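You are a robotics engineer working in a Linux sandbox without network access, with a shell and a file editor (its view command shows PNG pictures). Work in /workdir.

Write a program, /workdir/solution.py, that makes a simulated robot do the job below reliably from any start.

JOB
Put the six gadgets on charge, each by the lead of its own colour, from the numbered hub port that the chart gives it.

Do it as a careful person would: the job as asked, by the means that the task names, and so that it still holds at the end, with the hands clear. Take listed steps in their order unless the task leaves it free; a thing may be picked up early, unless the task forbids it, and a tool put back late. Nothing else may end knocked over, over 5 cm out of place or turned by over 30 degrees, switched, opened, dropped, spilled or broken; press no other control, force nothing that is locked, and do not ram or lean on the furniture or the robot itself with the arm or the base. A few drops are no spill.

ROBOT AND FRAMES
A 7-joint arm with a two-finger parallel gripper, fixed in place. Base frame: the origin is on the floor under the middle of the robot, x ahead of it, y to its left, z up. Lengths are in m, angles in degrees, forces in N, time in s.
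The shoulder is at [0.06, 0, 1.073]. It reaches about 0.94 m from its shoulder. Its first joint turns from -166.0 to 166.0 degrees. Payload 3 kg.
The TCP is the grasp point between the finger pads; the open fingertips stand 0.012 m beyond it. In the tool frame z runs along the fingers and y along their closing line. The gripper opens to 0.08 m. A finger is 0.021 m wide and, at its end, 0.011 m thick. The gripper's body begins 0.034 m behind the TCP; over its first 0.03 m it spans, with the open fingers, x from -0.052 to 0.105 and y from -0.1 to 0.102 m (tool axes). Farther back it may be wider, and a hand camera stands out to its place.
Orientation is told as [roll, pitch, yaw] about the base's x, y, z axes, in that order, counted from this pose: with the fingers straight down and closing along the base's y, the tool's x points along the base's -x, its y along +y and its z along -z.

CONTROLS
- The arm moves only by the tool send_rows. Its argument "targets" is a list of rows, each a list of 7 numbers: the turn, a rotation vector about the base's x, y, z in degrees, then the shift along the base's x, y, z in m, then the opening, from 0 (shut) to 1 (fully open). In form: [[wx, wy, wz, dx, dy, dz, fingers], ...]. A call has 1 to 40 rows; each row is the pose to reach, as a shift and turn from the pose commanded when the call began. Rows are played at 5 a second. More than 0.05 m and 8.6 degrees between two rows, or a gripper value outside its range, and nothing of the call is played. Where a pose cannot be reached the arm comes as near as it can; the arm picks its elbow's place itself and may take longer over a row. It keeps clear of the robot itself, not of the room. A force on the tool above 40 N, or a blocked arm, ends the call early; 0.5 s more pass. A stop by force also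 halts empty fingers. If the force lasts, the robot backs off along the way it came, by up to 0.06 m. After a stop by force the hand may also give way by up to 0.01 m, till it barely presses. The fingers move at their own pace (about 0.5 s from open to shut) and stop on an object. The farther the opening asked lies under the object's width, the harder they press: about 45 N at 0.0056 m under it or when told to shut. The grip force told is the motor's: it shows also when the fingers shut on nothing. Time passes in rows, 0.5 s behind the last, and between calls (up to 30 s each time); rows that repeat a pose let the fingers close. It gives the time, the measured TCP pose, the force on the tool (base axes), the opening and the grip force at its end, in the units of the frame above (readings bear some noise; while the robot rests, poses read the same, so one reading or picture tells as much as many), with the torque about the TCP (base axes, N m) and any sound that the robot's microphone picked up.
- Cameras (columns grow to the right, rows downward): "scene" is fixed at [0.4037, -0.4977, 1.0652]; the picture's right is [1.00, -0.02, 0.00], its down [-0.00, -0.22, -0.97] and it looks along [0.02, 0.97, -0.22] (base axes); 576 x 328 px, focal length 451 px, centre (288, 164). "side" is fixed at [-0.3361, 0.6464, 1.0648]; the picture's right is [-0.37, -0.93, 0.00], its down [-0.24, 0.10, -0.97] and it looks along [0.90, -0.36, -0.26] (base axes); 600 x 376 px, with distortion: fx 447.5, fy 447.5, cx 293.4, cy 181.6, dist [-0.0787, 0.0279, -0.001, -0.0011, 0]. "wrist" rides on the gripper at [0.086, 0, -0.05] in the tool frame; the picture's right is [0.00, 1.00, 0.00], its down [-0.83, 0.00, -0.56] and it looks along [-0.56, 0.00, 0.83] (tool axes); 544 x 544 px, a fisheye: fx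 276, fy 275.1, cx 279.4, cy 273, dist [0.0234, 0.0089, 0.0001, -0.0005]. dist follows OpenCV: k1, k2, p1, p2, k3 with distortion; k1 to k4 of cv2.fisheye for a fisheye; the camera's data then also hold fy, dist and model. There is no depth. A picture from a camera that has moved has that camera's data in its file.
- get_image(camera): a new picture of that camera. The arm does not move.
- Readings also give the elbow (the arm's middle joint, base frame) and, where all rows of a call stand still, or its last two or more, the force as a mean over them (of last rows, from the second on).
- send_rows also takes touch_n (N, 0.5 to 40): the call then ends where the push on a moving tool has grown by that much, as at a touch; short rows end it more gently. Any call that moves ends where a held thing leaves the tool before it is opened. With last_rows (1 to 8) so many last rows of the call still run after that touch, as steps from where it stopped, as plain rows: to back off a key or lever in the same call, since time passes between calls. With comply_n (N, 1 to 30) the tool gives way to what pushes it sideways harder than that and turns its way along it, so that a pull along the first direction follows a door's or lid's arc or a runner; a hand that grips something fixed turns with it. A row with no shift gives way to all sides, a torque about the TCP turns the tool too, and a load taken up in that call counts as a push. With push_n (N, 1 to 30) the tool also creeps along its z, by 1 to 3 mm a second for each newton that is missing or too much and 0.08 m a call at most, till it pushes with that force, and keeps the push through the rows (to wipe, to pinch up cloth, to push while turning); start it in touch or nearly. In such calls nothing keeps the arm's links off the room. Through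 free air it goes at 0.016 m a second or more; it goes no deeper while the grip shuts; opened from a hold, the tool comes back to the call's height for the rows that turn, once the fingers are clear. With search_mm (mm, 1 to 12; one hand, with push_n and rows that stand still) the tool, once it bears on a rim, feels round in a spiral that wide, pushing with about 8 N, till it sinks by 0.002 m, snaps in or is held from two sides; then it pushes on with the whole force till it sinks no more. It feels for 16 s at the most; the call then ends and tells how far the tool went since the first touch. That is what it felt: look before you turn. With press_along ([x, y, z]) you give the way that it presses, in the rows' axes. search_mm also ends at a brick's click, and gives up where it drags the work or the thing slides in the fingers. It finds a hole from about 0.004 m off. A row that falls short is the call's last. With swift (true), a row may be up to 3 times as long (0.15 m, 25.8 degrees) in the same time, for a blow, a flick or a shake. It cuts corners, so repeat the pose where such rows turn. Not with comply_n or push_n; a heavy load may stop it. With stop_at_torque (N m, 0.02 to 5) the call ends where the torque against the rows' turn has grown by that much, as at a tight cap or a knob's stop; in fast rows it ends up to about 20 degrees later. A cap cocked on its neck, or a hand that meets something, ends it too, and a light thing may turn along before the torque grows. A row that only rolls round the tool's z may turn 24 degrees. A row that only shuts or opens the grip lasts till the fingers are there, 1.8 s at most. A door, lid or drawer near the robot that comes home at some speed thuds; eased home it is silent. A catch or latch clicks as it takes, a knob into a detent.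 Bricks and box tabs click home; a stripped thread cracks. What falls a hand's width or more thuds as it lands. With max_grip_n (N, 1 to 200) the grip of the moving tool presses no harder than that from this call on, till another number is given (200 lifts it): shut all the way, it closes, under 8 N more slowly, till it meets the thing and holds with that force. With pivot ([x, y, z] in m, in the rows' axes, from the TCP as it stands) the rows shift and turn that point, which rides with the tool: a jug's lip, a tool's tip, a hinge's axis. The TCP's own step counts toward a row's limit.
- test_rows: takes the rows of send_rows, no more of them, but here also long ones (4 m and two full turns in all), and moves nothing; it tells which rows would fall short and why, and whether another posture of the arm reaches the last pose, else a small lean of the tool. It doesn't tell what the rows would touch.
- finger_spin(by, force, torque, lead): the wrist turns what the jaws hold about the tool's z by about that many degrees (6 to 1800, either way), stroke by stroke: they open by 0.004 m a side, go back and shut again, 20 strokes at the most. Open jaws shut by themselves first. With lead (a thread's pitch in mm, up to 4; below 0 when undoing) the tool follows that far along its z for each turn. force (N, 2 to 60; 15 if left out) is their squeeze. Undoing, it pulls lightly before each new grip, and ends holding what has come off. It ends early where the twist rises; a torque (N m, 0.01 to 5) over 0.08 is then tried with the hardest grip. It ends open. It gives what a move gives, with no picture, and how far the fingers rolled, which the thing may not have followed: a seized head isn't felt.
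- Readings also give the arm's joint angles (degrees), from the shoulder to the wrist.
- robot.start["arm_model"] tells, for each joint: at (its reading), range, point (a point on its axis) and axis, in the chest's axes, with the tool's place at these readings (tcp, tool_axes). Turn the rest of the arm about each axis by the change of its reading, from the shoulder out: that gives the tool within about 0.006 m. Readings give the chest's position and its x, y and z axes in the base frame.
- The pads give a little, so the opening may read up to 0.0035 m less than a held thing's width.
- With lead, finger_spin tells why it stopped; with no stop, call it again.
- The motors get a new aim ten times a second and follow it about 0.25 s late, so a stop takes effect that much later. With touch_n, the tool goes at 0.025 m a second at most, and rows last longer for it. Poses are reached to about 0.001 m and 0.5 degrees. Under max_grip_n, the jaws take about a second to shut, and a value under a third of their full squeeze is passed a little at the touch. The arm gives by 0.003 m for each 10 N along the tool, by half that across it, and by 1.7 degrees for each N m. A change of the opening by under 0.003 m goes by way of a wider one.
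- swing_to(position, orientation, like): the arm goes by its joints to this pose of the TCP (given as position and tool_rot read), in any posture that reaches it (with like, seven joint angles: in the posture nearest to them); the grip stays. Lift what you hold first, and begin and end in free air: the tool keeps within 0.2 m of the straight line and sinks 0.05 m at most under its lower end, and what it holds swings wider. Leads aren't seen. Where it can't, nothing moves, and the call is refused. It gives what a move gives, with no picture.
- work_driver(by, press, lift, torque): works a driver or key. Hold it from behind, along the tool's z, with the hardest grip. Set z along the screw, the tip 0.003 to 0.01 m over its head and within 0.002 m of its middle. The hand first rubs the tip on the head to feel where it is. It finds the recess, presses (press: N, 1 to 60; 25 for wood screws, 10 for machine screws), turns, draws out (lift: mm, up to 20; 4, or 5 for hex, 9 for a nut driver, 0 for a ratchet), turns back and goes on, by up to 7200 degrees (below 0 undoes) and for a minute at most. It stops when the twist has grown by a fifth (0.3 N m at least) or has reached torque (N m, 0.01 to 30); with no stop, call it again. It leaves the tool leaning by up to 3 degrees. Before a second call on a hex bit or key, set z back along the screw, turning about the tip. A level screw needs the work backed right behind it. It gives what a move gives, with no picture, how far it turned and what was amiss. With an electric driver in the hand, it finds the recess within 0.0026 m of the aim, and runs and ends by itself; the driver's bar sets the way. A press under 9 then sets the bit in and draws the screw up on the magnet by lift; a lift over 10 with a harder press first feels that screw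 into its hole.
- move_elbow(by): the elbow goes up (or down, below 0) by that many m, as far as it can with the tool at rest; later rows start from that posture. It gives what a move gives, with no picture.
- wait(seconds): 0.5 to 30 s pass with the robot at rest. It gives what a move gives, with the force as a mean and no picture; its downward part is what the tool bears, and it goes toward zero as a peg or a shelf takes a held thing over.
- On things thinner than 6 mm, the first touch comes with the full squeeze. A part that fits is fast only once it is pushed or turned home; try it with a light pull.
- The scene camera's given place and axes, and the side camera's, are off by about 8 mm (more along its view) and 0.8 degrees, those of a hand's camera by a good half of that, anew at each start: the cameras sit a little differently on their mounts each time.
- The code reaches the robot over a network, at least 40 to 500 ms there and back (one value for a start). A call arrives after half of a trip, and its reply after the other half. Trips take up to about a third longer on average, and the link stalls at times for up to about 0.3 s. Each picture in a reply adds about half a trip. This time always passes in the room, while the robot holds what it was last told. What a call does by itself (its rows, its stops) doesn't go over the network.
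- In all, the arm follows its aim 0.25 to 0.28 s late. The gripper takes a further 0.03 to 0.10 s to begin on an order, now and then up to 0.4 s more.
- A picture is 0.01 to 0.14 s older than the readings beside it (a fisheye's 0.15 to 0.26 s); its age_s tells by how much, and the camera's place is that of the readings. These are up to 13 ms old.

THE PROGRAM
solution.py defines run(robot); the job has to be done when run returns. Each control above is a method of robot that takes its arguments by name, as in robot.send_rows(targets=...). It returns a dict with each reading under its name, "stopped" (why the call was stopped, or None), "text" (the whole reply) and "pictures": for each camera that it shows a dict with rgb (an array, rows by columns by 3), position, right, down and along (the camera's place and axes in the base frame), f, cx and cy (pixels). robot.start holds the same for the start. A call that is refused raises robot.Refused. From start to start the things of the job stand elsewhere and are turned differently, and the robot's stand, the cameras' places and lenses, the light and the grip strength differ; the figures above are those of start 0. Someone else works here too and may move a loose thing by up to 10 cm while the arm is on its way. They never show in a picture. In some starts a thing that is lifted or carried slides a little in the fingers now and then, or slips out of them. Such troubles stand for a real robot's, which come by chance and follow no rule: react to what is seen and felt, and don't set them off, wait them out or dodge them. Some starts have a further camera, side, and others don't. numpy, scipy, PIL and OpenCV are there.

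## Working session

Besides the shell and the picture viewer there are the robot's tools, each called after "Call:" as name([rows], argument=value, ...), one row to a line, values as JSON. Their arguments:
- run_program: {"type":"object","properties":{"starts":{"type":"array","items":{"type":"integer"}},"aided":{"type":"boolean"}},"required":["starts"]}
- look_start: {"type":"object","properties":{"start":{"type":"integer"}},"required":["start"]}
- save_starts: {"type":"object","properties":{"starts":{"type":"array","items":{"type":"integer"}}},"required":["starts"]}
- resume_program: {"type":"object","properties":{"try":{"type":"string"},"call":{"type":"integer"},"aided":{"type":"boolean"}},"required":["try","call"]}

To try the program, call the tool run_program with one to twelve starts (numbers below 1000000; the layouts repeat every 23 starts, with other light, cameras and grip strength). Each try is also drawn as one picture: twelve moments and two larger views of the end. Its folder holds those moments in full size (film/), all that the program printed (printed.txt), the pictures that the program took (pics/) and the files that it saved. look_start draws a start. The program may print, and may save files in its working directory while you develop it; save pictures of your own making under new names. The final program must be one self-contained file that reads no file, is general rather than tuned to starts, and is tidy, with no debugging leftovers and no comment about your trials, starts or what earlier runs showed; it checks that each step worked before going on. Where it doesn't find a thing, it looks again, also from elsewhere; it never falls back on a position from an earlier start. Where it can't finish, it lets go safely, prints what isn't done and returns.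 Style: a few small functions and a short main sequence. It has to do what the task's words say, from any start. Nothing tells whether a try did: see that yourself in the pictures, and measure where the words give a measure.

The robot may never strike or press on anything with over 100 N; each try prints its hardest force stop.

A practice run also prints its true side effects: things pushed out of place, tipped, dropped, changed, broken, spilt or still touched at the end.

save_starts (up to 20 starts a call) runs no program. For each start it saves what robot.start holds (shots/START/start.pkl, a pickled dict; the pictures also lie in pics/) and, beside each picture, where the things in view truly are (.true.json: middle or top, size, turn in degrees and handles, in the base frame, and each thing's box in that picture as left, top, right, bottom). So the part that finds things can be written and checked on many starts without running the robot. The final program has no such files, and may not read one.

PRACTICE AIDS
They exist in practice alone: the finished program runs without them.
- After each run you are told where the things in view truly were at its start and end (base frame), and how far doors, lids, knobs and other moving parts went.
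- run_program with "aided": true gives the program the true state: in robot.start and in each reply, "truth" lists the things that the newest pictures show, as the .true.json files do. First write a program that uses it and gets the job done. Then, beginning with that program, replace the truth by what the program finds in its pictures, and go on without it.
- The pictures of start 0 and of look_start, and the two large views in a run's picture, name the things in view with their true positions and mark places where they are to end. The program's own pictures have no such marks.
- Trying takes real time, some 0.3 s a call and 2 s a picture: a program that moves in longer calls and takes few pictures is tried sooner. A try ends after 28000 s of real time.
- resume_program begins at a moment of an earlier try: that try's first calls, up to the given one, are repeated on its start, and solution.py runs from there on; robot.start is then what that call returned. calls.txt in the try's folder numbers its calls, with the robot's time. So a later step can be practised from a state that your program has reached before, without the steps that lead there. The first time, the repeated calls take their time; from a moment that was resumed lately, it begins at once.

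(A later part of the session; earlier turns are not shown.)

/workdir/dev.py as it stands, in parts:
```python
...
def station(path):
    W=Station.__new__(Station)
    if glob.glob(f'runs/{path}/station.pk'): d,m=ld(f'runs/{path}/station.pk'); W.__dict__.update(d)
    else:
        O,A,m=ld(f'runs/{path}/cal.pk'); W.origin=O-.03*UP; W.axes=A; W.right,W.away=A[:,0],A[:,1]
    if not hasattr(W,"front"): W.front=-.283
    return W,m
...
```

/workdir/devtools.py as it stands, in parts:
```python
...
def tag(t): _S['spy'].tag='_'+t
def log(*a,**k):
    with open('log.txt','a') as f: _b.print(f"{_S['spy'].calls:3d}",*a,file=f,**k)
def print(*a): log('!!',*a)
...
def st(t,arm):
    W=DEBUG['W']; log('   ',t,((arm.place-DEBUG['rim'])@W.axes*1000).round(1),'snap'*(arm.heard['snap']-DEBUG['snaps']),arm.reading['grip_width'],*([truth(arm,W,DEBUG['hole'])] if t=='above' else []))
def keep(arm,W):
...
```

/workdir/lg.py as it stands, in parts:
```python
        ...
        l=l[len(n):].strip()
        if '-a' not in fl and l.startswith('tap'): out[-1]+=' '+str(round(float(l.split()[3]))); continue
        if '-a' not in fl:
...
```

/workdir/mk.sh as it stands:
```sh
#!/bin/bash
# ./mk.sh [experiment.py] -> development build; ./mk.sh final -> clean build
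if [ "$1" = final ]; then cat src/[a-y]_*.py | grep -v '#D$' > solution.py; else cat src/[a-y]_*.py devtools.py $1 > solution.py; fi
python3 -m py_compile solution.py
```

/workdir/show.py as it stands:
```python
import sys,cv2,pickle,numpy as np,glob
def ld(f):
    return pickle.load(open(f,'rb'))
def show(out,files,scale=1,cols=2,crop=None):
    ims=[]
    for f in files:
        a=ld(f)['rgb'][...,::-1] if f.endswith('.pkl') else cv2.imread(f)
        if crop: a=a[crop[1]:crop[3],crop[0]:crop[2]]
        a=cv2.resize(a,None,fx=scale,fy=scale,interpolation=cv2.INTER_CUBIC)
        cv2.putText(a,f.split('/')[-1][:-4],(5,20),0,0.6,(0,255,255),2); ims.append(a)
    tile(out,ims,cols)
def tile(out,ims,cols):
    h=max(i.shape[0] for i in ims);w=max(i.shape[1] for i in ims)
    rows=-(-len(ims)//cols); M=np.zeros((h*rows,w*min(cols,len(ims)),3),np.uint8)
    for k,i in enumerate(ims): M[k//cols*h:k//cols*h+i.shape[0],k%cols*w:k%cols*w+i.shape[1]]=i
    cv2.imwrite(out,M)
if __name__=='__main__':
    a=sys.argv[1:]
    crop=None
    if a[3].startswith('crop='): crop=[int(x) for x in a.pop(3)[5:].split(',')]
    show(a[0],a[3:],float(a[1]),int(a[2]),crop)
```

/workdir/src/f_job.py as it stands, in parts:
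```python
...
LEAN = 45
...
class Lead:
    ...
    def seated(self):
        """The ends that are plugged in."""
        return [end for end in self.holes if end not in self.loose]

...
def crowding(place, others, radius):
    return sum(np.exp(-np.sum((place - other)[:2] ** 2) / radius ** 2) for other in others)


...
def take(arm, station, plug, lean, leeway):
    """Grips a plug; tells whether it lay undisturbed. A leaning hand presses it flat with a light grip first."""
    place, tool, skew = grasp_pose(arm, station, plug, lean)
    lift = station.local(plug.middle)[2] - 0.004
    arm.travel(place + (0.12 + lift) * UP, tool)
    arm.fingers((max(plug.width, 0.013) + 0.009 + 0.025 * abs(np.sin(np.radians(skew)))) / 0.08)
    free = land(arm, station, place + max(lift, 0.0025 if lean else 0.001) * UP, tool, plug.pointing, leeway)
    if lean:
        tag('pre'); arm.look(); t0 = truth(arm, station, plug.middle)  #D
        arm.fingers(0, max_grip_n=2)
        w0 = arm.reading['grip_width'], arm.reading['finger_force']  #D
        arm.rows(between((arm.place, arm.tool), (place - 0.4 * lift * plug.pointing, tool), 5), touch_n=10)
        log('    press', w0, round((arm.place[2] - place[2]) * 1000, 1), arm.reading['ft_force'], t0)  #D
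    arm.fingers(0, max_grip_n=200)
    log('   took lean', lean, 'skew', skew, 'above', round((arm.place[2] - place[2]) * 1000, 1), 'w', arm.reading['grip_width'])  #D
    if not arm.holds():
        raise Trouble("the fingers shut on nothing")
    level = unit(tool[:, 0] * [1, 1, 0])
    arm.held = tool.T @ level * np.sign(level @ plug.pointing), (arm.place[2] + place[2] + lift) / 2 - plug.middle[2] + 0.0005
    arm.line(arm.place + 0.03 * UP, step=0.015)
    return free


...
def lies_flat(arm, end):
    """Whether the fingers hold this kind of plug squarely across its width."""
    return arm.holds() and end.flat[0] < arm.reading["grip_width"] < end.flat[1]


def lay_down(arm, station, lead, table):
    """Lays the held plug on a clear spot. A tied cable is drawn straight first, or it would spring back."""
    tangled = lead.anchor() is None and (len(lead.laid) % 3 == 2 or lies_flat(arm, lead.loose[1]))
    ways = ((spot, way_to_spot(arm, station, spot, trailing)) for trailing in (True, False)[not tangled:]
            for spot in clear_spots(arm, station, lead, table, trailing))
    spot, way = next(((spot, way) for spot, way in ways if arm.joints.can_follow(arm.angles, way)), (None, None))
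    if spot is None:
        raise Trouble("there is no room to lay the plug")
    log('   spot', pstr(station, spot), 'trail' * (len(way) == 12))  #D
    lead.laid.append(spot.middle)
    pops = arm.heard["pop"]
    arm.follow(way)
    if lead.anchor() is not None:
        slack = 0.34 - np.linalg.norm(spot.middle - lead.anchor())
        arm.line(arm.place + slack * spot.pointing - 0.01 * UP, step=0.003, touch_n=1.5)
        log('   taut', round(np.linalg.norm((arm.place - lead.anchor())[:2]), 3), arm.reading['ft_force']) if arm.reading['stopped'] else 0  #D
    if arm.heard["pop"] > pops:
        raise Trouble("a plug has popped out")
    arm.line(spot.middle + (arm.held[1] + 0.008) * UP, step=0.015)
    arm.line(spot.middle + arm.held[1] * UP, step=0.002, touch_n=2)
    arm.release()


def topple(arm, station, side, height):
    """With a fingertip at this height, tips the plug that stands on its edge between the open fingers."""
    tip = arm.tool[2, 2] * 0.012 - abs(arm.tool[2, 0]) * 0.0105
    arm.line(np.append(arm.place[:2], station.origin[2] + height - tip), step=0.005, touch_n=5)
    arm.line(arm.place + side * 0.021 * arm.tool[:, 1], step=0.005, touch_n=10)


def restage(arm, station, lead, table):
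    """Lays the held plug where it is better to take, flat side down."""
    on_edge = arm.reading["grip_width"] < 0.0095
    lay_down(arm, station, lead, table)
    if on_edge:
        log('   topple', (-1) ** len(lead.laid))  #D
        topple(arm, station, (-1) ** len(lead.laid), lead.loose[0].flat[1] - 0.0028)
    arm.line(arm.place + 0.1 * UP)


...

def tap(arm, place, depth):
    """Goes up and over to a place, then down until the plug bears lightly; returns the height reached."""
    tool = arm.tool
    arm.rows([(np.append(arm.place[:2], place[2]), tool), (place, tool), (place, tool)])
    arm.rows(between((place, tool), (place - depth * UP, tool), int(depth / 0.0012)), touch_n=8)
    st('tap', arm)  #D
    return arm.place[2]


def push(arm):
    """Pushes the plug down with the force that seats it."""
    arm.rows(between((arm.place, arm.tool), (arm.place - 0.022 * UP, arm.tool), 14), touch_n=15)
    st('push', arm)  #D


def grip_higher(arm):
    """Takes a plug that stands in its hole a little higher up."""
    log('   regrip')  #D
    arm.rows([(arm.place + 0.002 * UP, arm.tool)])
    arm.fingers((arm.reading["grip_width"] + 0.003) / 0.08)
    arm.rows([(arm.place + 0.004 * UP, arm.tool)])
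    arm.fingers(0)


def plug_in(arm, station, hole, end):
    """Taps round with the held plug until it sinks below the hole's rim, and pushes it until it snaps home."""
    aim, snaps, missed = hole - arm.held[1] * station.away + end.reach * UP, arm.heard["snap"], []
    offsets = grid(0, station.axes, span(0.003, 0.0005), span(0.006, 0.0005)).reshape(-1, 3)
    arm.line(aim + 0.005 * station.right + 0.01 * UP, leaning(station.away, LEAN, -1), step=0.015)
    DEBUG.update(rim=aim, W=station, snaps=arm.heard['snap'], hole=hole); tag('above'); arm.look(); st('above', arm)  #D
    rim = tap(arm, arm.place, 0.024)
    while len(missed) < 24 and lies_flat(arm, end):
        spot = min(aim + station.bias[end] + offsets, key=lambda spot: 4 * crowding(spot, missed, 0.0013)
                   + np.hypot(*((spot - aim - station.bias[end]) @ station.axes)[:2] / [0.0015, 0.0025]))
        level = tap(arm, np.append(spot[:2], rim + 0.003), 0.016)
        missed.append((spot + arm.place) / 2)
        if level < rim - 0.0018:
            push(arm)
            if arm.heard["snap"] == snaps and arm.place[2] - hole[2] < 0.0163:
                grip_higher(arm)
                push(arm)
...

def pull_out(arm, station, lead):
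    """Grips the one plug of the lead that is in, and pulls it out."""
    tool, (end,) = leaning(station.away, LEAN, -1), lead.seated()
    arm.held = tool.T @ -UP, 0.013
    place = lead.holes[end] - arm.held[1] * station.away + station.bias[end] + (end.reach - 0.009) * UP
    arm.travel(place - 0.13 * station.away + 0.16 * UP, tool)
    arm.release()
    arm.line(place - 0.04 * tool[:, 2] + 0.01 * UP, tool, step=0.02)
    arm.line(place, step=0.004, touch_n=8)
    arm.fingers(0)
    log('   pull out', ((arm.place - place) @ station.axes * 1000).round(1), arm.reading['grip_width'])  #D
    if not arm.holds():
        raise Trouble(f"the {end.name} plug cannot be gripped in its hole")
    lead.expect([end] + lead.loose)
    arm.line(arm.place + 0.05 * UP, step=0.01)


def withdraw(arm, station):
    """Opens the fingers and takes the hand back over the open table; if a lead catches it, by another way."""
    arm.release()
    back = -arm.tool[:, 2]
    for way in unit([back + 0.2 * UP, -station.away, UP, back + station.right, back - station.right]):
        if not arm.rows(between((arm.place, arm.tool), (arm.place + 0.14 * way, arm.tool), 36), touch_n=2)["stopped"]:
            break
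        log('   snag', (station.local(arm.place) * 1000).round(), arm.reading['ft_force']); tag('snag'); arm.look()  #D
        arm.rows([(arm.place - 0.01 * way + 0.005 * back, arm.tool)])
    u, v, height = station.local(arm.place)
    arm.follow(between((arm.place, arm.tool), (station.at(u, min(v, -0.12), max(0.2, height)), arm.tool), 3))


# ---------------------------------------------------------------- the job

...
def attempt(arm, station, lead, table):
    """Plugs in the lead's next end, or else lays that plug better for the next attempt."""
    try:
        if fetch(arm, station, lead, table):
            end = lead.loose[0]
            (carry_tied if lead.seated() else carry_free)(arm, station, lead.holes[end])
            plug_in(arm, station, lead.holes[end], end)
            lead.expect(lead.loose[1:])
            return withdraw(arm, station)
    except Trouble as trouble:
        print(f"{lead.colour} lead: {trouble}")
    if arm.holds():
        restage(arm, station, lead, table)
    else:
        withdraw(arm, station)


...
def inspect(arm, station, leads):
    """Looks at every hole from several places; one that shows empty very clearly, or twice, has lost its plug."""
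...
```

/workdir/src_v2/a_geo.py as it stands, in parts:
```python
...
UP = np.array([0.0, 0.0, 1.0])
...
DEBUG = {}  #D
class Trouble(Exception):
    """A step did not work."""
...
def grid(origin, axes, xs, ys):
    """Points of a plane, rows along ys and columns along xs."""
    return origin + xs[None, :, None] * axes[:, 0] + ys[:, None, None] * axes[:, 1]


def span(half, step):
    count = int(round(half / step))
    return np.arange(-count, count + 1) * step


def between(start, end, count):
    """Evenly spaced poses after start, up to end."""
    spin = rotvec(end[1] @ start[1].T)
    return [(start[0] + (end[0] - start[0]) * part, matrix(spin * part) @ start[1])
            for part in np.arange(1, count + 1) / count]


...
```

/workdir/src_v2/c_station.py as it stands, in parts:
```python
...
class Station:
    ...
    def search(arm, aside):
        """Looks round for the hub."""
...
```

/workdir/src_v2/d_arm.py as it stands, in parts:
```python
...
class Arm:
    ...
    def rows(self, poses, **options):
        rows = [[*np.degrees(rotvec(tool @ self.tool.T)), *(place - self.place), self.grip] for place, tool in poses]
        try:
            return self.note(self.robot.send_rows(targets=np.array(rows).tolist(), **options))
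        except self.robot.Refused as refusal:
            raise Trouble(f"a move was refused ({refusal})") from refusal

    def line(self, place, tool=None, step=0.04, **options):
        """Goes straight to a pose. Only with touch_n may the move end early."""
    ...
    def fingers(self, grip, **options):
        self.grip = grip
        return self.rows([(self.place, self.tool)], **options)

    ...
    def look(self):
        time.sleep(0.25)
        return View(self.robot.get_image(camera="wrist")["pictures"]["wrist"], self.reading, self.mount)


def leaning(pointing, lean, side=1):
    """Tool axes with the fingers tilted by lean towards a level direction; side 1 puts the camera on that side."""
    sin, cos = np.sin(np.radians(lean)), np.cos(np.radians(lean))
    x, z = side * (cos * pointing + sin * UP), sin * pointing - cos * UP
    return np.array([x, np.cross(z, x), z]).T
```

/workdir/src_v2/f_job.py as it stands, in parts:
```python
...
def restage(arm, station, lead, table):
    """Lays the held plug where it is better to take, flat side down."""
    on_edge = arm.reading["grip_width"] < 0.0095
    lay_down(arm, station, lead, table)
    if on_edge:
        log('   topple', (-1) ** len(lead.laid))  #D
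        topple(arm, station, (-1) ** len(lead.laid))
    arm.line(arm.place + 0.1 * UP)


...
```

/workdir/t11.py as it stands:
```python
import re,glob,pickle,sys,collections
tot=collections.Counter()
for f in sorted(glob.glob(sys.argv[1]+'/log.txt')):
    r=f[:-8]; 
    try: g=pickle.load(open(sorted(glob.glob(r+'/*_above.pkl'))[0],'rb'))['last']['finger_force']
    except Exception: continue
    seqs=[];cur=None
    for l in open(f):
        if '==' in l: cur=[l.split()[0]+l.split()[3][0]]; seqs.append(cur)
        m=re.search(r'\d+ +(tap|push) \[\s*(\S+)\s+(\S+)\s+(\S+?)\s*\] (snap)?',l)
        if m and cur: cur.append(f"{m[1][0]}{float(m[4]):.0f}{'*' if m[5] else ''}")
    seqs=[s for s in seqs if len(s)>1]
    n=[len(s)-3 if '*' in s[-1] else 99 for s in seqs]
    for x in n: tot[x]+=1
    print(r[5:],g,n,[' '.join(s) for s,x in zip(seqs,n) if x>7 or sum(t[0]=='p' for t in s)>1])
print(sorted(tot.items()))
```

```bash
cd /workdir; sed -n 795,806p runs/030_start108/calls.txt | tr '\n' ';'; echo; grep -h "passed its limit" runs/030_*/log.txt | cut -c1-250;  awk '$1>=298 && $1<=380' runs/030_start104/log.txt | grep -E "above|tap|push" | cut -c5-70 | tr -s ' ' | tr '\n' ';'; echo;echo; awk '$1>=61 && $1<=140' runs/030_start108/log.txt | grep -E "above|tap|push" | cut -c5-80 | tr -s ' '| sed 's/tap//;s/0.01[0-9]*//' | tr '\n' ';'; echo; grep -h "snag\|HEARD" runs/030_*/log.txt | cut -c1-100 | head -40
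```

```text
795 1552.7 s send_rows;796 1553.9 s send_rows;797 1555.2 s send_rows;798 1558.3 s swing_to;799 1563.1 s send_rows;800 1564.6 s send_rows;801 1566.2 s send_rows;802 1567.3 s send_rows;803 1568.3 s send_rows;804 1570.1 s send_rows;805 1571.5 s send_rows;806 1573.4 s swing_to;
801     STOP send_rows stopped in row 4: the force on the tool passed its limit at 114 N (the readings are from after the stop); the commanded pose is no [0.4432, 0.2301, 0.7597] [0.0, 0.8, -0.5]
3010     STOP send_rows stopped in row 4: the force on the tool passed its limit at 40 N (the readings are from after the stop); the commanded pose is now [0.3928, 0.2808, 0.7699] [0.4, 0.0, -0.7]
3010 !! Trouble: the arm was stopped (stopped in row 4: the force on the tool passed its limit at 40 N (the readings are from after the stop); the commanded pose is now the measured one)
1229     STOP send_rows stopped in row 1: the force on the tool passed its limit at 48 N (the readings are from after the stop); the commanded pose is now [0.6756, 0.1358, 0.7598] [-1.7, 0.6, 1.7]
 took lean 45 skew 0 above 1.7 w 0.0147; above [ 5.2 -0.2 10.6] 0.0147 | [ 6. -1. 27.] yaw -1 tilt 3; tap [5. 0. 1.5] 0.0147; tap [0.1 0.8 0.8] 0.0147; tap [0.4 3.5 1.4] 0.0147; tap [ 0.5 -2.2 1.5] 0.0147; tap [2.7 1.3 1.2] 0.0147; tap [-1.4 0.2 1.4] 0.0147; tap [-1.9 2.4 1.3] 0.0147; tap [ 2.6 -0.5 1.2] 0.0147; tap [0.3 6. 1.4] 0.0147; tap [-1.2 -2.7 1.4] 0.0147; tap [3.2 3.9 1.2] 0.0147; tap [ 1.8 -4. 1.2] 0.0147; tap [-1.1 5.1 1.1] 0.0147; tap [-1.1 -5.1 1.3] 0.0147; tap [1.9 6.6 1.4] 0.0147; tap [ 2.4 -2.2 1.2] 0.0147; tap [-3.2 7.2 1.2] 0.0147; tap [-2. -1.7 1.1] 0.0147; tap [ 3. -5.1 1.2] 0.0147; tap [-3.4 -4.7 1.1] 0.0147; tap [-3.4 1.2 1. ] 0.0147; tap [1.4 3.1 1. ] 0.0147; tap [-2.8 3.9 1.3] 0.0147; tap [ 1. -0. -2.8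] 0.0147; push [ 0.9 -0.1 -7.8] snap 0.0147;

 took lean 45 skew 0 above 0.7 w ; above [ 5.2 -0.1 10.8]  | [ 5. -0. 26.] yaw 0 tilt 0;  [ 5.2 0.4 -0.5] ;  [ 0.7 0.6 -1.6] ;  [-0.2 -1.9 -0.6] ;  [-0.6 1.8 -0.7] ;  [-2.6 0.2 -0.4] ;  [ 1.2 2.3 -0.6] ;  [ 1.2 -1.6 -0.4] ;  [-0.9 -4.5 -0.6] ;  [ 0.2 4.8 -0.9] ;  [-2.8 -2.1 -1. ] ;  [ 1.4 -3.3 -0.9] ;  [-1.9 4. -1.2] ;  [ 3.3 -0.3 -1.2] ;  [ 2.2 5.2 -1.2] ;  [ 1.3 -6.1 -1.5] ;  [-1.7 -4.3 -1.8] ;  [-2.3 6.7 -1.9] ;  [-3. 1.5 -1.8] ;  [ 2.5 3.5 -1.9] ;  [ 3.1 -2.2 -2. ] ;  [ 2.9 -4.6 -2.2] ;  [-1. 0.2 -2.5] ; push [-1.2 0.6 -2.7] ;  [ 4.8 0.5 -2.1] ;  [ 1.2 6.5 -8.3] ; push [ 0. 6.9 -8.6] ;  [ 4.2 0.2 -2.5] ;  [-3.4 -6.9 -2.7] ;  [-0.4 -5.4 -2.7] ;
422    snag [-261.   22.  167.] [2.3, -2.0, -1.0]
425    snag [-261.  -40.  163.] [2.0, 0.1, 0.0]
966     HEARD pop
1528     HEARD pop, thud, thud
2748     HEARD pop
3285     HEARD pop
3804     HEARD pop, thud
3923    snag [ 199. -161.   18.] [-2.1, -0.8, -2.2]
3926    snag [ 201. -161.   17.] [-2.9, -0.7, 3.9]
3929    snag [ 198. -160.   17.] [-4.6, -2.4, 1.4]
3932    snag [ 196. -161.   17.] [-1.2, -1.7, 0.9]
3935    snag [ 191. -160.   16.] [-1.8, -0.6, 1.9]
319     HEARD pop
447     HEARD pop
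1370     HEARD pop
1372     HEARD thud
610     HEARD pop
1751     HEARD pop
2244     HEARD pop
2471     HEARD pop
2722     HEARD pop, thud
3024     HEARD pop
657     HEARD pop
1075     HEARD thud
1979     HEARD pop
2201     HEARD pop
```

```bash
cd /workdir; grep -B5 -A2 "passed its limit" runs/030_start27/log.txt runs/030_start111/log.txt -h | cut -c1-170; sed -n 1222,1231p runs/030_start27/calls.txt | tr '\n' ';';echo; sed -n 3003,3011p runs/030_start111/calls.txt | tr '\n' ';'; echo; grep -B4 -h "passed its limit" runs/02[0-5]_*/log.txt | cut -c1-150 | head -40; R=runs/030_start108; python3 show.py v/a.png 1.5 3 crop=100,130,460,490 $R/789_cl.pkl $R/791_cl.pkl $R/809_cl.pkl
```

```text
1216     pair [['(267,-155) d-135 w10 s0.80'], ['(266,-155) d-133 w12 s0.83']]
1219   see []
1222   see ['(266,-156) d-135 w9 s0.72']
1224   see ['(265,-155) d-133 w12 s0.69']
1224   plug (266,-155) d-134 w11 s0.81 lift 0.0 clutter 0.16 
1229     STOP send_rows stopped in row 1: the force on the tool passed its limit at 48 N (the readings are from after the stop); the commanded pose is now [0.6756, 0.1358
1229    took lean 0 skew 0 above 7.8 w 0.0001
1229 !! black lead: the fingers shut on nothing
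--
2997   see ['(-160,-256) d159 w7 s0.75']
3001     pair [['(-160,-255) d159 w8 s0.86'], ['(-159,-256) d161 w8 s0.86']]
3001   plug (-160,-256) d160 w8 s0.85 lift 2.5 clutter 0.02 | [-1. -3. -1.] yaw -19 tilt 90
3006    took lean 0 skew 0 above 3.1 w 0.0069
3007    spot (-45,-249) d-170 w0 s0.00 
3010     STOP send_rows stopped in row 4: the force on the tool passed its limit at 40 N (the readings are from after the stop); the commanded pose is now [0.3928, 0.2808
3010 !! Trouble: the arm was stopped (stopped in row 4: the force on the tool passed its limit at 40 N (the readings are from after the stop); the commanded pose is now t
3017 == red gadget 23 t 5057.5
3023    pull out [0.3 1.  0.2] 0.0149
1222 2038.1 s get_image;1223 2041.1 s swing_to;1224 2041.4 s get_image;1225 2045.8 s swing_to;1226 2046.8 s send_rows;1227 2048.4 s send_rows;1228 2051.6 s send_rows;1229 2052.5 s send_rows;1230 2053.5 s send_rows;1231 2061.3 s send_rows;
3003 5025.0 s send_rows;3004 5026.6 s send_rows;3005 5029.6 s send_rows;3006 5030.6 s send_rows;3007 5031.7 s send_rows;3008 5035.1 s swing_to;3009 5041.5 s send_rows;3010 5042.9 s send_rows;3011 5044.6 s send_rows;
383    regrip
387     push [ -2.6   2.4 -12.7]  0.0078
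390     above [-0.  -2.9  6.5]  0.0078 | [  0. -13.  29.] yaw -86 tilt 95
391     push [  1.2  -2.7 -12.9]  0.0078
392     STOP send_rows stopped in row 3: the force on the tool passed its limit at 40 N (the readings are from after the stop); the commanded pose is 
--
393    regrip
397     push [ -1.5   0.6 -12.8]  0.0081
400     above [0.  2.8 6.7]  0.008 | [-0. -8. 28.] yaw -86 tilt 95
401     push [  0.6   3.5 -12.6]  0.008
402     STOP send_rows stopped in row 3: the force on the tool passed its limit at 40 N (the readings are from after the stop); the commanded pose is 
--
494   see ['(107,-131) d-141 w12 s0.83', '(136,-134) d177 w8 s0.77']
498     pair [['(105,-130) d-141 w12 s0.90', '(135,-133) d175 w10 s0.82'], ['(135,-134) d177 w7 s0.88', '(103,-129) d-141 w11 s0.83']]
498   plug (135,-133) d176 w8 s0.85 lift 0.0 clutter 0.05 
502     down 0 17.3
504     STOP send_rows stopped in row 2: the force on the tool passed its limit at 40 N (the readings are from after the stop); the commanded pose is 
504 !! black lead: the arm was stopped (stopped in row 2: the force on the tool passed its limit at 40 N (the readings are from after the stop); the c
```

View /workdir/v/a.png

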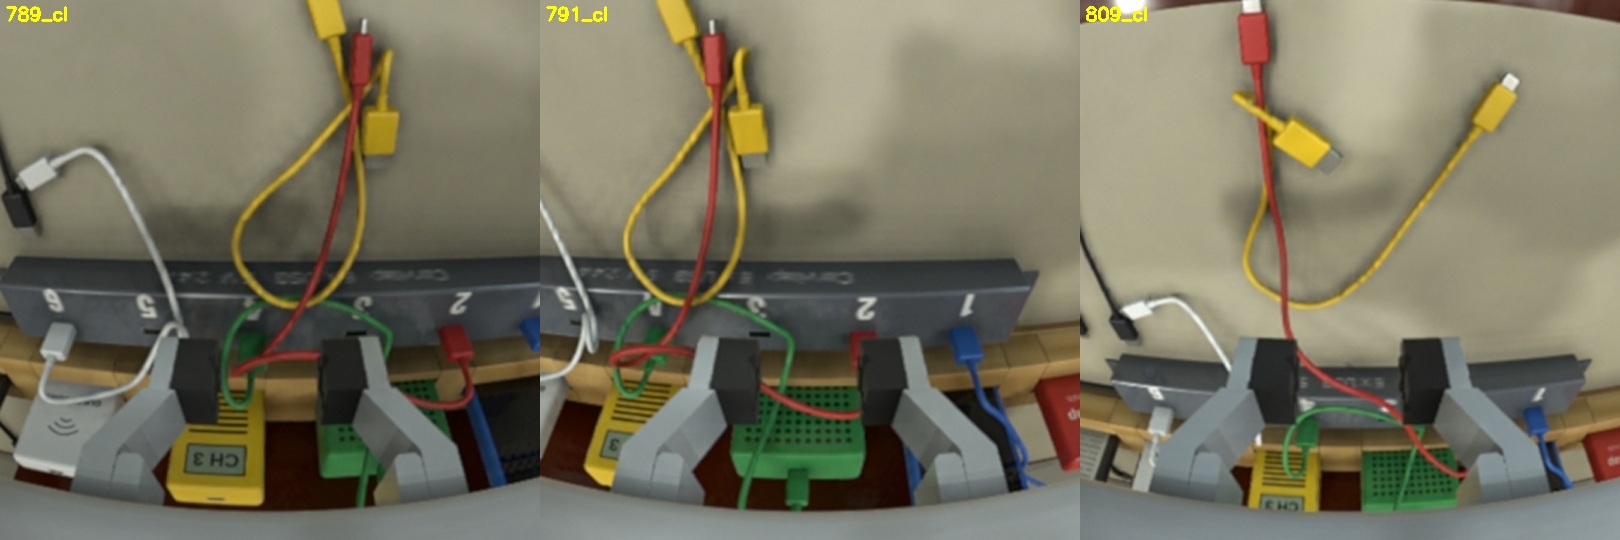

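```bash
cd /workdir; for s in 107 111 27 108; do echo "#### $s"; python3 lg.py 030_start$s | grep -E "thud|pull out|pop" | sed -E 's/( -?[0-9]+){6,}/ T/g' | cut -c1-210 | head -9; done; python3 lg.py 030_start107 | sed -E 's/( -?[0-9]+){6,}/ T/g' | cut -c1-170 | head -24
```

```text
#### 107
159 blue hub 4 ; pull out -1.2 1.2 -0.1 0.0121 ; !! blue: the arm fell short ; spot (-235,-120) d470.00
923 red hub 9 ; pull out 1.1 2.9 -0.2 0.012 ; !! red: the arm fell short ; spot (-345,-120) d480.00
951 black gadget 1 ; (160,-104) d-14 w9 s0.81 h2.6 c0.13 ; L0 ^2.7 w143 ; spot (-200,-160) d900.00 trail ; HEARD pop ; !! Trouble: a plug has popped out ; !! green: its hub plug has come out
1323 white hub 7 ; pull out -0.8 -3.1 -2.5 0.012 ; !! white: the arm fell short ; spot (205,-120) d-280.00
1441 black hub 11 ; pull out -0.4 0.7 0.6 0.0121 ; !! black: the arm fell short ; spot (265,-120) d-10.00
1503 blue gadget 6 ; (-261,-141) d44 w11 s0.83 h2.8 c0.38 t90 ; L45 ^1.6 w117 ; HEARD pop, thud, thud ; in 7 11 34 y-1 t64 -14 -28 ; push -48.5 ; regrip ; push -0.2 0.6 -64.8 0.0 ; !! blue: a move was refused (
2729 red gadget 10 ; (-333,-112) d32 w12 s0.62 h4.1 c0.19 t93 ; L45 ^0.7 w117 ; HEARD pop ; in 6 5 14 y0 t18 -14 -26 ; push -48.6 ; regrip ; push -1.3 -1.7 -64.9 0.0 ; !! red: a move was refused (row 1 steps fa
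3275 red gadget 24 ; pull out -0.9 0.8 0.3 0.0154 ; HEARD pop ; in 5 -1 25 y-1 t2 0 -4 ; push -8.9 snap
3778 black gadget 24 ; (350,-119) d-48 w11 s0.63 h0.4 c0.0 ; L45 ^-0.3 w121 ; HEARD pop, thud ; in -14 -27 ; push -48.8 ; regrip ; push -63.6 ; !! black: a move was refused (row 1 steps farther than a row can; 
#### 111
601 green gadget 9 ; pull out -1.5 0.3 0.8 0.0166 ; HEARD pop
1265 red hub 9 ; pull out 0.1 0.1 0.3 0.012 ; !! red: the arm fell short ; spot (-260,-120) d50.00
1742 yellow gadget 14 ; pull out 0.4 -0.3 -0.3 0.0153 ; HEARD pop ; in 5 -0 26 y0 t2 -1 -4 ; push -9.9 snap
2237 white gadget 15 ; pull out -0.4 -0.1 -0.3 0.0148 ; HEARD pop ; in 5 1 24 y-1 t1 0 -4 ; push -9.3 snap
2462 yellow gadget 22 ; pull out -0.1 -1 -0.3 0.0148 ; HEARD pop ; in 4 1 25 y0 t2 0 -3 ; push -9.7 snap
2700 red gadget 11 ; (-263,-95) d14 w11 s0.60 h5.5 c0.39 t90 ; L45 ^-0.2 w117 ; HEARD pop, thud ; in 5 3 22 y1 t4 -14 -27 ; push -48.9 ; regrip ; push -64.1 ; !! red: a move was refused (row 1 steps farther tha
3017 red gadget 23 ; pull out 0.3 1 0.2 0.0149 ; HEARD pop ; in 5 -2 25 y0 t4 0 -4 ; push -9.6 snap
#### 27
635 blue hub 4 ; pull out -0.2 0.3 -0.2 0.0117 ; !! blue: the arm fell short ; spot (-155,-120) d20.00 ; HEARD pop ; !! Trouble: a plug has popped out
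980 black gadget 2 ; (185,-162) d-107 w11 s0.83 h0.0 c0.1 ; L45 ^1.2 w119 ; in T ; push -5.9 0 1 0 -6 ; push -6 0 ; !! black: the plug does not snap home ; spot (275,-120) d-180.00 ; HEARD thud
1969 blue gadget 18 ; pull out 0.1 -0.2 0.6 0.015 ; HEARD pop ; in 5 -1 25 y0 t2 2 -2 ; push -7.5 snap
2191 blue gadget 26 ; pull out -0.4 -0.1 1.2 0.0149 ; HEARD pop ; in 4 -1 27 y0 t2 1 -3 ; push -7.9 snap
#### 108
311 white gadget 5 ; pull out 0.3 -0.7 -0.8 0.0151 ; HEARD pop ; in 6 0 27 y0 t3 0 -4 ; push -9.9 snap
439 white gadget 8 ; pull out -0.3 -1.4 1.2 0.0149 ; HEARD pop ; in 4 1 26 y0 t3 1 -3 ; push -7.6 snap
1362 white gadget 11 ; pull out 0.5 0.6 -0.3 0.0149 ; HEARD pop ; STOP swing_to the held thing left the tool;  ; HEARD thud ; !! white: the arm was stopped (the held thing left the tool; 
##### 030_start107
25 blue gadget 1 ; (-236,-204) d15 w11 s0.86 h0.0 c0.11 t88 ; L45 skew -12 ^0.7 w118 ; in 7 -0 23 y1 t3 T ; push -4.7 snap
109 blue hub 2 ; !! blue: no plug of it shows within reach
134 blue hub 3 ; !! blue: no plug of it shows within reach
159 blue hub 4 ; pull out -1.2 1.2 -0.1 0.0121 ; !! blue: the arm fell short ; spot (-235,-120) d470.00
186 green gadget 1 ; (296,-52) d-14 w11 s0.86 h0.1 c0.04 t90 ; L45 ^0.4 w115 ; in 7 1 23 y-1 t3 T ; !! green: the plug does not snap home ; spot (-30,-120) d-140.00
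279 green gadget 2 ; (-26,-115) d-30 w12 s0.69 h5.5 c0.03 t71 ; down 0 2.5 ; L45 ^5.3 w137 ; spot (-25,-190) d-320.00
306 green gadget 3 ; (-23,-182) d-45 w11 s0.86 h0.8 c0.21 t90 ; L45 ^0.2 w137 ; spot (225,-160) d-900.00 trail
336 green gadget 4 ; (209,-172) d167 w11 s0.85 h1.6 c0.22 t90 ; L45 skew -6 ^0.8 w071 ; spot (220,-220) d1600.00 ; topple 1
362 green gadget 5 ; (201,-232) d148 w9 s0.85 h0.7 c0.22 t90 ; L0 ^1.5 w133 ; spot (255,-249) d1490.00
383 green gadget 6 ; (-32,-130) d73 w15 s0.89 h0.9 c0.74 t89 ; down 0 6.2 ; down 22 -1.3 ; L0 ^0.4 w15 ; spot (-75,-160) d680.00
404 green hub 7 ; (-72,-161) d71 w14 s0.88 h0.0 c0.47 t90 ; L45 ^1.7 w151 ; in 4 1 26 y-1 t0 -1 -4 ; push -10 snap
442 green gadget 8 ; (48,-150) d-156 w7 s0.84 h4.6 c0.61 t98 ; down 0 3.3 ; L0 ^7.9 w068 ; spot (160,-249) d-1520.00 ; topple -1
462 green gadget 9 ; (170,-240) d-128 w7 s0.84 h4.0 c0.02 t101 ; L0 ^4.1 w071 ; spot (215,-220) d-1400.00 ; topple 1
482 yellow gadget 1 ; (-124,-147) d-20 w12 s0.87 h0.0 c0.42 t90 ; down 0 0.1 ; L45 ^1.4 w117 ; in 5 -1 25 y0 t9 T ; push -3.3 snap
548 yellow hub 2 ; (12,-110) d-177 w16 s0.78 h2.5 c0.63 t78 ; down 0 4.9 ; down 22 4.9 ; down -22 -0.4 ; L0 ^3.9 w154 ; spot (-10,-190) d1660.00
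579 yellow hub 3 ; (-11,-190) d173 w15 s0.79 h0.0 c0.44 t87 ; L45 ^0.0 w149 ; in 5 -1 25 y0 t1 -1 -5 ; push -10.1 snap
610 white gadget 1 ; (-9,-136) d-35 w11 s0.85 h0.0 c0.0 t90 ; L45 ^1.4 w116 ; in 4 1 24 y0 t0 T ; push -3 -3 ; !! white: the plug does not snap home ; spot (230,-120) d-4
705 white gadget 2 ; (234,-116) d-87 w12 s0.83 h1.7 c0.09 t65 ; down 0 8.5 ; down 22 -1.2 ; L45 skew -6 ^2.0 w122 ; spot (285,-120) d-800.00
734 red gadget 1 ; (68,-160) d-11 w12 s0.84 h0.0 c0.49 t90 ; L45 skew 12 ^0.3 w119 ; in 5 -4 18 y-3 t2 6 6 5 3 ; push -1 snap
781 red hub 2 ; (-212,-149) d174 w9 s0.81 h12.5 c0.53 t61 ; L0 ^11.4 w078 ; spot (-235,-220) d-1750.00 ; topple -1
801 red hub 3 ; (-243,-173) d172 w9 s0.86 h5.9 c0.16 t83 ; L0 ^6.0 w075 ; spot (-285,-220) d1750.00 ; topple 1
822 red hub 4 ; (-285,-173) d164 w9 s0.80 h6.6 c0.22 t81 ; L0 ^5.9 w077 ; spot (-335,-190) d1640.00 ; topple -1
842 red hub 5 ; (-319,-175) d161 w8 s0.81 h5.9 c0.05 t85 ; L0 ^5.3 w076 ; spot (-165,-190) d-1590.00 ; topple 1
```

```bash
cd /workdir; cat > t13.py <<'EOF'
import re,glob,numpy as np
D={'h':[],'g':[]}; first={'h':[],'g':[]}; snapxy={'h':[],'g':[]}
for f in sorted(glob.glob('runs/030_*/log.txt')):
    seqs=[]
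    for l in open(f):
        if '==' in l: cur=[]; seqs.append(cur)
        m=re.search(r'\d+ +(tap|push) \[\s*(\S+)\s+(\S+)\s+(\S+?)\s*\] (snap)? ?(\S+)',l)
        if m: cur.append((m[1],float(m[2]),float(m[3]),float(m[4]),bool(m[5]),float(m[6])))
    for s in seqs:
        if len(s)<3 or s[0][3]<-10: continue
        e='h' if s[0][5]>.0135 else 'g'
        first[e].append(round(s[0][3]-s[1][3],1))
        if s[-1][4]:
            hx,hy=s[-1][1:3]; snapxy[e].append((hx,hy))
            for k in range(1,len(s)-1):
                if s[k][0]=='push': break
                ref=np.median([t[3] for t in s[max(0,k-3):k]]) if k>2 else s[0][3]
                D[e].append((s[k][1]-hx,s[k][2]-hy,ref-s[k][3]))
for e in D:
    print(e,'first drops',sorted(first[e])); print(' snap xy',np.mean(snapxy[e],0).round(1),np.std(snapxy[e],0).round(1))
    d=np.array(D[e]); r=np.abs(d[:,:2]).max(1)
    for lo,hi in [(0,.4),(.4,.8),(.8,1.2),(1.2,1.6),(1.6,2),(2,2.5),(2.5,9)]:
        x=np.sort(d[(r>=lo)&(r<hi),2]).round(1); print(' ',lo,hi,x.tolist() if len(x)<14 else np.percentile(x,[0,10,50,90,100]).round(1))
EOF
python3 t13.py; python3 lg.py 026_start106 | grep -B1 -A3 "does not snap" | cut -c1-330
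```

```text
h first drops [-0.4, 0.0, 0.0, 0.0, 0.0, 0.1, 0.3, 0.4, 0.4, 0.4, 0.7, 0.7, 1.0, 1.3, 1.6, 2.9, 3.2, 3.4, 3.5, 3.6, 3.6, 3.7, 3.7, 3.7, 3.7, 3.8, 3.8, 3.9, 3.9, 3.9, 3.9, 3.9, 4.0, 4.0, 4.0, 4.1, 4.1, 4.1, 4.1, 4.2, 4.2, 4.3, 4.5, 4.5, 4.6]
 snap xy [ 0.2 -0.1] [0.5 0.9]
  0 0.4 [3.2 3.5 3.9 4.5 4.8]
  0.4 0.8 [3.9, 4.0, 4.1, 4.1, 4.1, 4.2, 4.2, 4.3]
  0.8 1.2 [0.4, 0.7, 0.7, 2.9, 3.3, 3.9]
  1.2 1.6 [0.2, 0.7, 1.0]
  1.6 2 [-0.1, 0.0, 0.0, 0.0, 0.0, 0.0, 0.1, 0.2, 0.5, 1.1]
  2 2.5 [-1.4 -0.2  0.1  0.4  4. ]
  2.5 9 [-0.6 -0.2  0.1  0.2  0.4]
g first drops [-0.1, -0.1, 0.0, 0.0, 0.1, 0.2, 0.2, 0.2, 0.4, 0.4, 0.6, 0.6, 0.6, 0.6, 0.8, 0.8, 0.8, 1.0, 1.0, 1.1, 1.1, 1.1, 1.1, 1.1, 1.2, 1.2, 1.2, 1.2, 1.3, 1.3, 1.3, 1.4, 1.4, 1.8, 2.0, 2.1, 2.1, 2.1, 2.2, 2.3, 2.3, 2.3, 2.4, 2.4, 2.5, 2.5, 2.5, 2.5, 2.6, 2.6, 2.6, 2.7]
 snap xy [0.1 0. ] [0.7 1.6]
  0 0.4 [0.9, 1.1, 2.1, 2.1, 2.4, 2.5, 2.5, 2.5, 2.5, 2.7, 3.0]
  0.4 0.8 [0.8, 2.0, 2.1, 2.1, 2.1, 2.2, 2.3, 2.3, 2.3, 2.4, 2.6, 2.6, 2.7]
  0.8 1.2 [-0.1, 0.5, 0.8, 1.2, 2.2, 2.4, 2.5, 2.6]
  1.2 1.6 [0.1, 0.2, 0.3, 0.5, 0.9, 1.5]
  1.6 2 [0.0, 0.2, 0.3, 0.4, 1.3]
  2 2.5 [-0.4, -0.1, 0.0, 0.0, 0.1, 0.2, 0.2, 0.4, 0.6, 0.9, 1.5]
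  2.5 9 [-0.5 -0.1  0.2  0.4  1. ]
330 yellow gadget 2 ; (-50,-139) d-160 w12 s0.85 h0.5 c0.13 t81 ; L0 ^0.7 w117 ; spot (-160,-249) d1520.00
348 yellow gadget 3 ; (-155,-238) d173 w12 s0.85 h0.0 c0.13 t90 ; L45 ^0.7 w118 ; in -0 1 23 y0 t0 ; push -7.1 ; in 0 -2 25 y0 t0 ; push -7.1 ; in -1 4 22 y0 t1 ; push -6.2 ; search -6.3 ; !! yellow: the plug does not snap home ; spot (165,-220) d-1380.00 ; STOP swing_to the held thing left the tool;  ; !! Trouble: the arm was s
382 yellow gadget 4 ; pull out 0.7 0.7 0.3 0.0149 ; HEARD pop ; in -2 -2 22 y0 t1 ; push -8.9 snap
434 yellow gadget 5 ; pull out -0.7 0.7 -0.1 0.0151 ; HEARD pop ; in -1 -1 22 y0 t2 ; push -9.2 snap
505 yellow gadget 6 ; (-27,-187) d-133 w12 s0.85 h0.8 c0.13 t90 ; L45 ^-0.2 w119 ; in -1 1 22 y0 t0 ; push -7 snap
```

```bash
cd /workdir; R=runs/026_start106; awk '$1>=348 && $1<=384' $R/log.txt | cut -c1-180 | tail -14; ls $R/*.pkl | sed 's/.*\///' | awk -F_ '$1>=348 && $1<=386' | tr '\n' ' '; python3 show.py v/a.png 1 4 crop=80,60,480,480 $(ls $R/3[67]?_above.pkl) $R/382_ov.pkl
```

```text
369     above [-0.1 -1.9  8.3]  0.0117 | [ 0. -2. 25.] yaw 0 tilt 0
370     push [-0.  -0.4 -7.1]  0.0118
373     above [-1.2  4.   6. ]  0.0117 | [-1.  4. 22.] yaw 0 tilt 1
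374     push [-0.4  4.2 -6.2]  0.0117
375     search [-4.6  0.8 -6.3]  0.0118
376 !! yellow lead: the plug does not snap home
376    spot (165,-220) d-138 w0 s0.00 
377     STOP swing_to the held thing left the tool; the commanded pose is now the measured one [0.6242, 0.3182, 0.8844] [1.1, -0.4, 1.0]
377     UNLIKE [ 10.  27.  18. 123.  -8.   7. -15.] [ 13.  13.  13. 129.  -6.  38. -15.]
377 !! Trouble: the arm was stopped (the held thing left the tool; the commanded pose is now the measured one)
382 == yellow gadget 4 t 657.5
382   see []
383     UNLIKE [ 26.  -1.  28. 138.   1.  43.   9.] [ 40.  -1.  14. 138.   0.  43.   9.]
384   see []
348_ov.pkl 350_cl.pkl 352_cl.pkl 357_pre.pkl 365_above.pkl 369_above.pkl 373_above.pkl 382_ov.pkl 384_ov.pkl 
```

View /workdir/v/a.png

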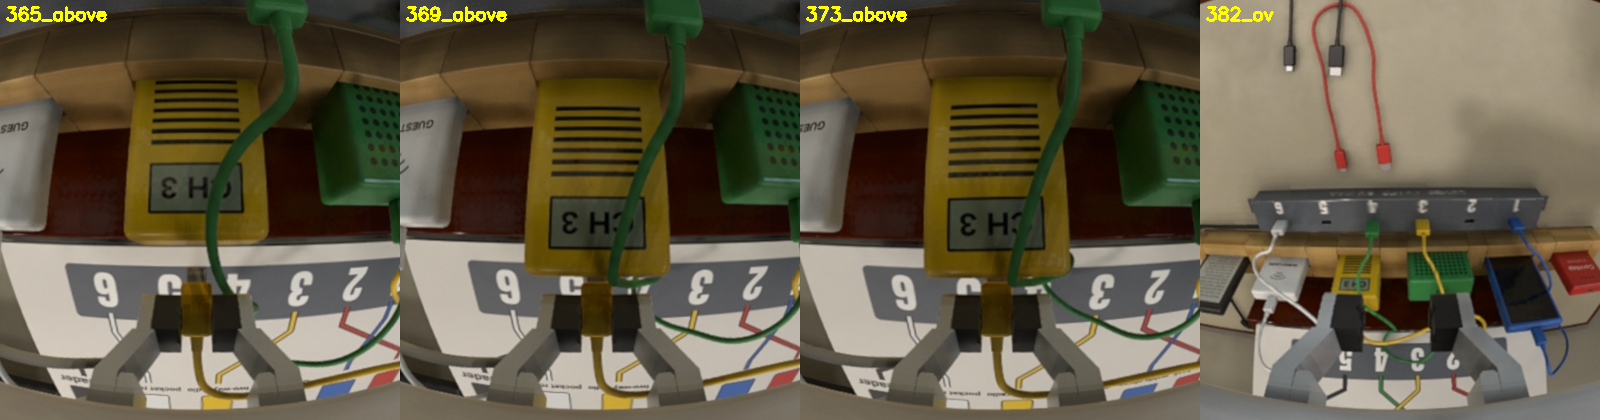

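```bash
cd /workdir; cp src/f_job.py v/f_job_bad.py; cp src_v2/f_job.py src/f_job.py; python3 - <<'EOF'
p='src/f_job.py'; s=open(p).read(); bad=open('v/f_job_bad.py').read()
def rep(a,b):
    global s
    assert s.count(a)==1,(s.count(a),a); s=s.replace(a,b)
def cut(a,b,new):
    global s
    i=s.index(a); j=s.index(b,i); s=s[:i]+new+s[j:]
def part(a,b): i=bad.index(a); return bad[i:bad.index(b,i)]
cut('def topple(','def restage(',part('def topple(','def restage('))
rep("topple(arm, station, (-1) ** len(lead.laid))\n    arm.line","topple(arm, station, (-1) ** len(lead.laid), lead.loose[0].flat[1] - 0.0028)\n    arm.line")
cut('def withdraw(','# ---------------------------------------------------------------- the job',part('def withdraw(','# ---------------------------------------------------------------- the job'))
rep("""    arm.held = tool.T @ level * np.sign(level @ plug.pointing), (arm.place[2] + place[2] + lift) / 2 - plug.middle[2] + 0.0005
""","""    height = (arm.place[2] + place[2] + lift) / 2 if lean else arm.place[2]
    arm.held = tool.T @ level * np.sign(level @ plug.pointing), height - plug.middle[2] + 0.0005
""")
rep("""    arm.line(spot.middle + (arm.held[1] + 0.008) * UP, step=0.015)
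    arm.line(spot.middle + arm.held[1] * UP, step=0.002, touch_n=2)
""","""    arm.line(spot.middle + (arm.held[1] + 0.014) * UP, step=0.015)
    arm.line(spot.middle + (arm.held[1] + 0.004) * UP, step=0.0015, touch_n=2)
""")
cut('def push(','def pull_out(','''def tap(arm, place, depth):
    """Goes up and over to a place, then down until the plug bears lightly; returns the height reached."""
    tool = arm.tool
    arm.rows([(np.append(arm.place[:2], place[2]), tool), (place, tool), (place, tool)])
    arm.rows(between((place, tool), (place - depth * UP, tool), int(depth / 0.0012)), touch_n=8)
    st('tap', arm)  #D
    return arm.place[2]


def push(arm, force):
    """Pushes straight down until it meets the force."""
    arm.rows(between((arm.place, arm.tool), (arm.place - 0.024 * UP, arm.tool), 14), touch_n=force)
    st('push', arm)  #D


def grip_higher(arm):
    """Takes a plug that stands in its hole a little higher up."""
    log('   regrip')  #D
    arm.rows([(arm.place + 0.002 * UP, arm.tool)])
    arm.fingers((arm.reading["grip_width"] + 0.003) / 0.08)
    arm.rows([(arm.place + 0.004 * UP, arm.tool)])
    arm.fingers(0)


def find_hole(arm, station, aim, end):
    """Taps round the aim with the held plug and pushes wherever it dips below the rim, until it goes in."""
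    offsets = grid(0, station.axes, span(0.0025, 0.0005), span(0.0045, 0.0005)).reshape(-1, 3)
    levels, missed = [min(tap(arm, aim + side * station.right + 0.01 * UP, 0.024) for side in (0.005, -0.005))], []
    while len(missed) < 18 and lies_flat(arm, end):
        rim = np.median(levels[-3:])
        spot = aim + min(offsets, key=lambda offset: 4 * crowding(aim + offset, missed, 0.0011)
                         + np.hypot(offset @ station.right / 0.001, offset @ station.away / 0.0022))
        dip = rim - tap(arm, np.append(spot[:2], rim + 0.003), 0.016)
        missed.append((spot + arm.place) / 2)
        if dip > 0.0005:
            snaps = arm.heard["snap"]
            push(arm, 16)
            if arm.heard["snap"] > snaps or dip < 0.0055 and arm.place[2] < rim - 0.003:
                return
        if dip < 0.0055:
            levels.append(arm.place[2])
    arm.rows(between((arm.place, arm.tool), (arm.place + 0.018 * UP, arm.tool), 3))
    raise Trouble("the plug does not find its hole")


def plug_in(arm, station, hole, end):
    """Puts the held plug in the hole and tells whether it snapped home.

    A plug that has gone in is not drawn back, for a gadget would come along with it.
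    """
    rim, snaps = hole - arm.held[1] * station.away + end.reach * UP, arm.heard["snap"]
    arm.line(rim + station.bias[end] + 0.01 * UP, leaning(station.away, LEAN, -1), step=0.015)
    DEBUG.update(rim=rim, W=station, snaps=arm.heard['snap'], hole=hole); tag('above'); arm.look(); st('above', arm)  #D
    find_hole(arm, station, rim + station.bias[end], end)
    for regrip in (False, True, True):
        if arm.heard["snap"] == snaps and lies_flat(arm, end):
            if regrip:
                grip_higher(arm)
            push(arm, 22)
    if arm.heard["snap"] > snaps:
        station.bias[end] += 0.3 * np.clip((arm.place - rim - station.bias[end]) * [1, 1, 0], -0.002, 0.002)
    elif not lies_flat(arm, end):
        raise Trouble("the plug has slipped in the fingers")
    return arm.heard["snap"] > snaps


''')
rep("""            plug_in(arm, station, lead.holes[end], end)
            lead.seated(end)
            return withdraw(arm, station)
""","""            snapped = plug_in(arm, station, lead.holes[end], end)
            lead.seated(end)
            withdraw(arm, station)
            if not snapped:
                print(f"{lead.colour} lead: its {end.name} plug was not heard to snap home")
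                inspect(arm, station, [lead])
            return
""")
open(p,'w').write(s)
p='devtools.py'; s=open(p).read()
rep("arm.reading['grip_width'],*(","arm.reading['grip_width'],arm.reading['ft_force'][2],*(")
open(p,'w').write(s)
p='lg.py'; s=open(p).read()
rep("""l=re.sub(r'above \\S+ \\S+ \\S+ 0.0\\d+','in',l)""","""l=re.sub(r'above \\S+ \\S+ \\S+ 0.0\\d+ \\S+','in',l)""")
rep("str(round(float(l.split()[3])))","l.split()[3]")
open(p,'w').write(s)
p='t11.py'; s=open(p).read()
rep("len(s)-3","len(s)-4"); rep("x>7","x>4"); rep("{float(m[4]):.0f}","{float(m[4]):.1f}")
open(p,'w').write(s)
EOF
cat >> devtools.py <<'EOF'
_attempt=attempt
def attempt(arm,*a):
    if arm.reading['time']>2300: raise SystemError('dev time limit')
    return _attempt(arm,*a)
EOF
./mk.sh
```

```text
(no output)
```

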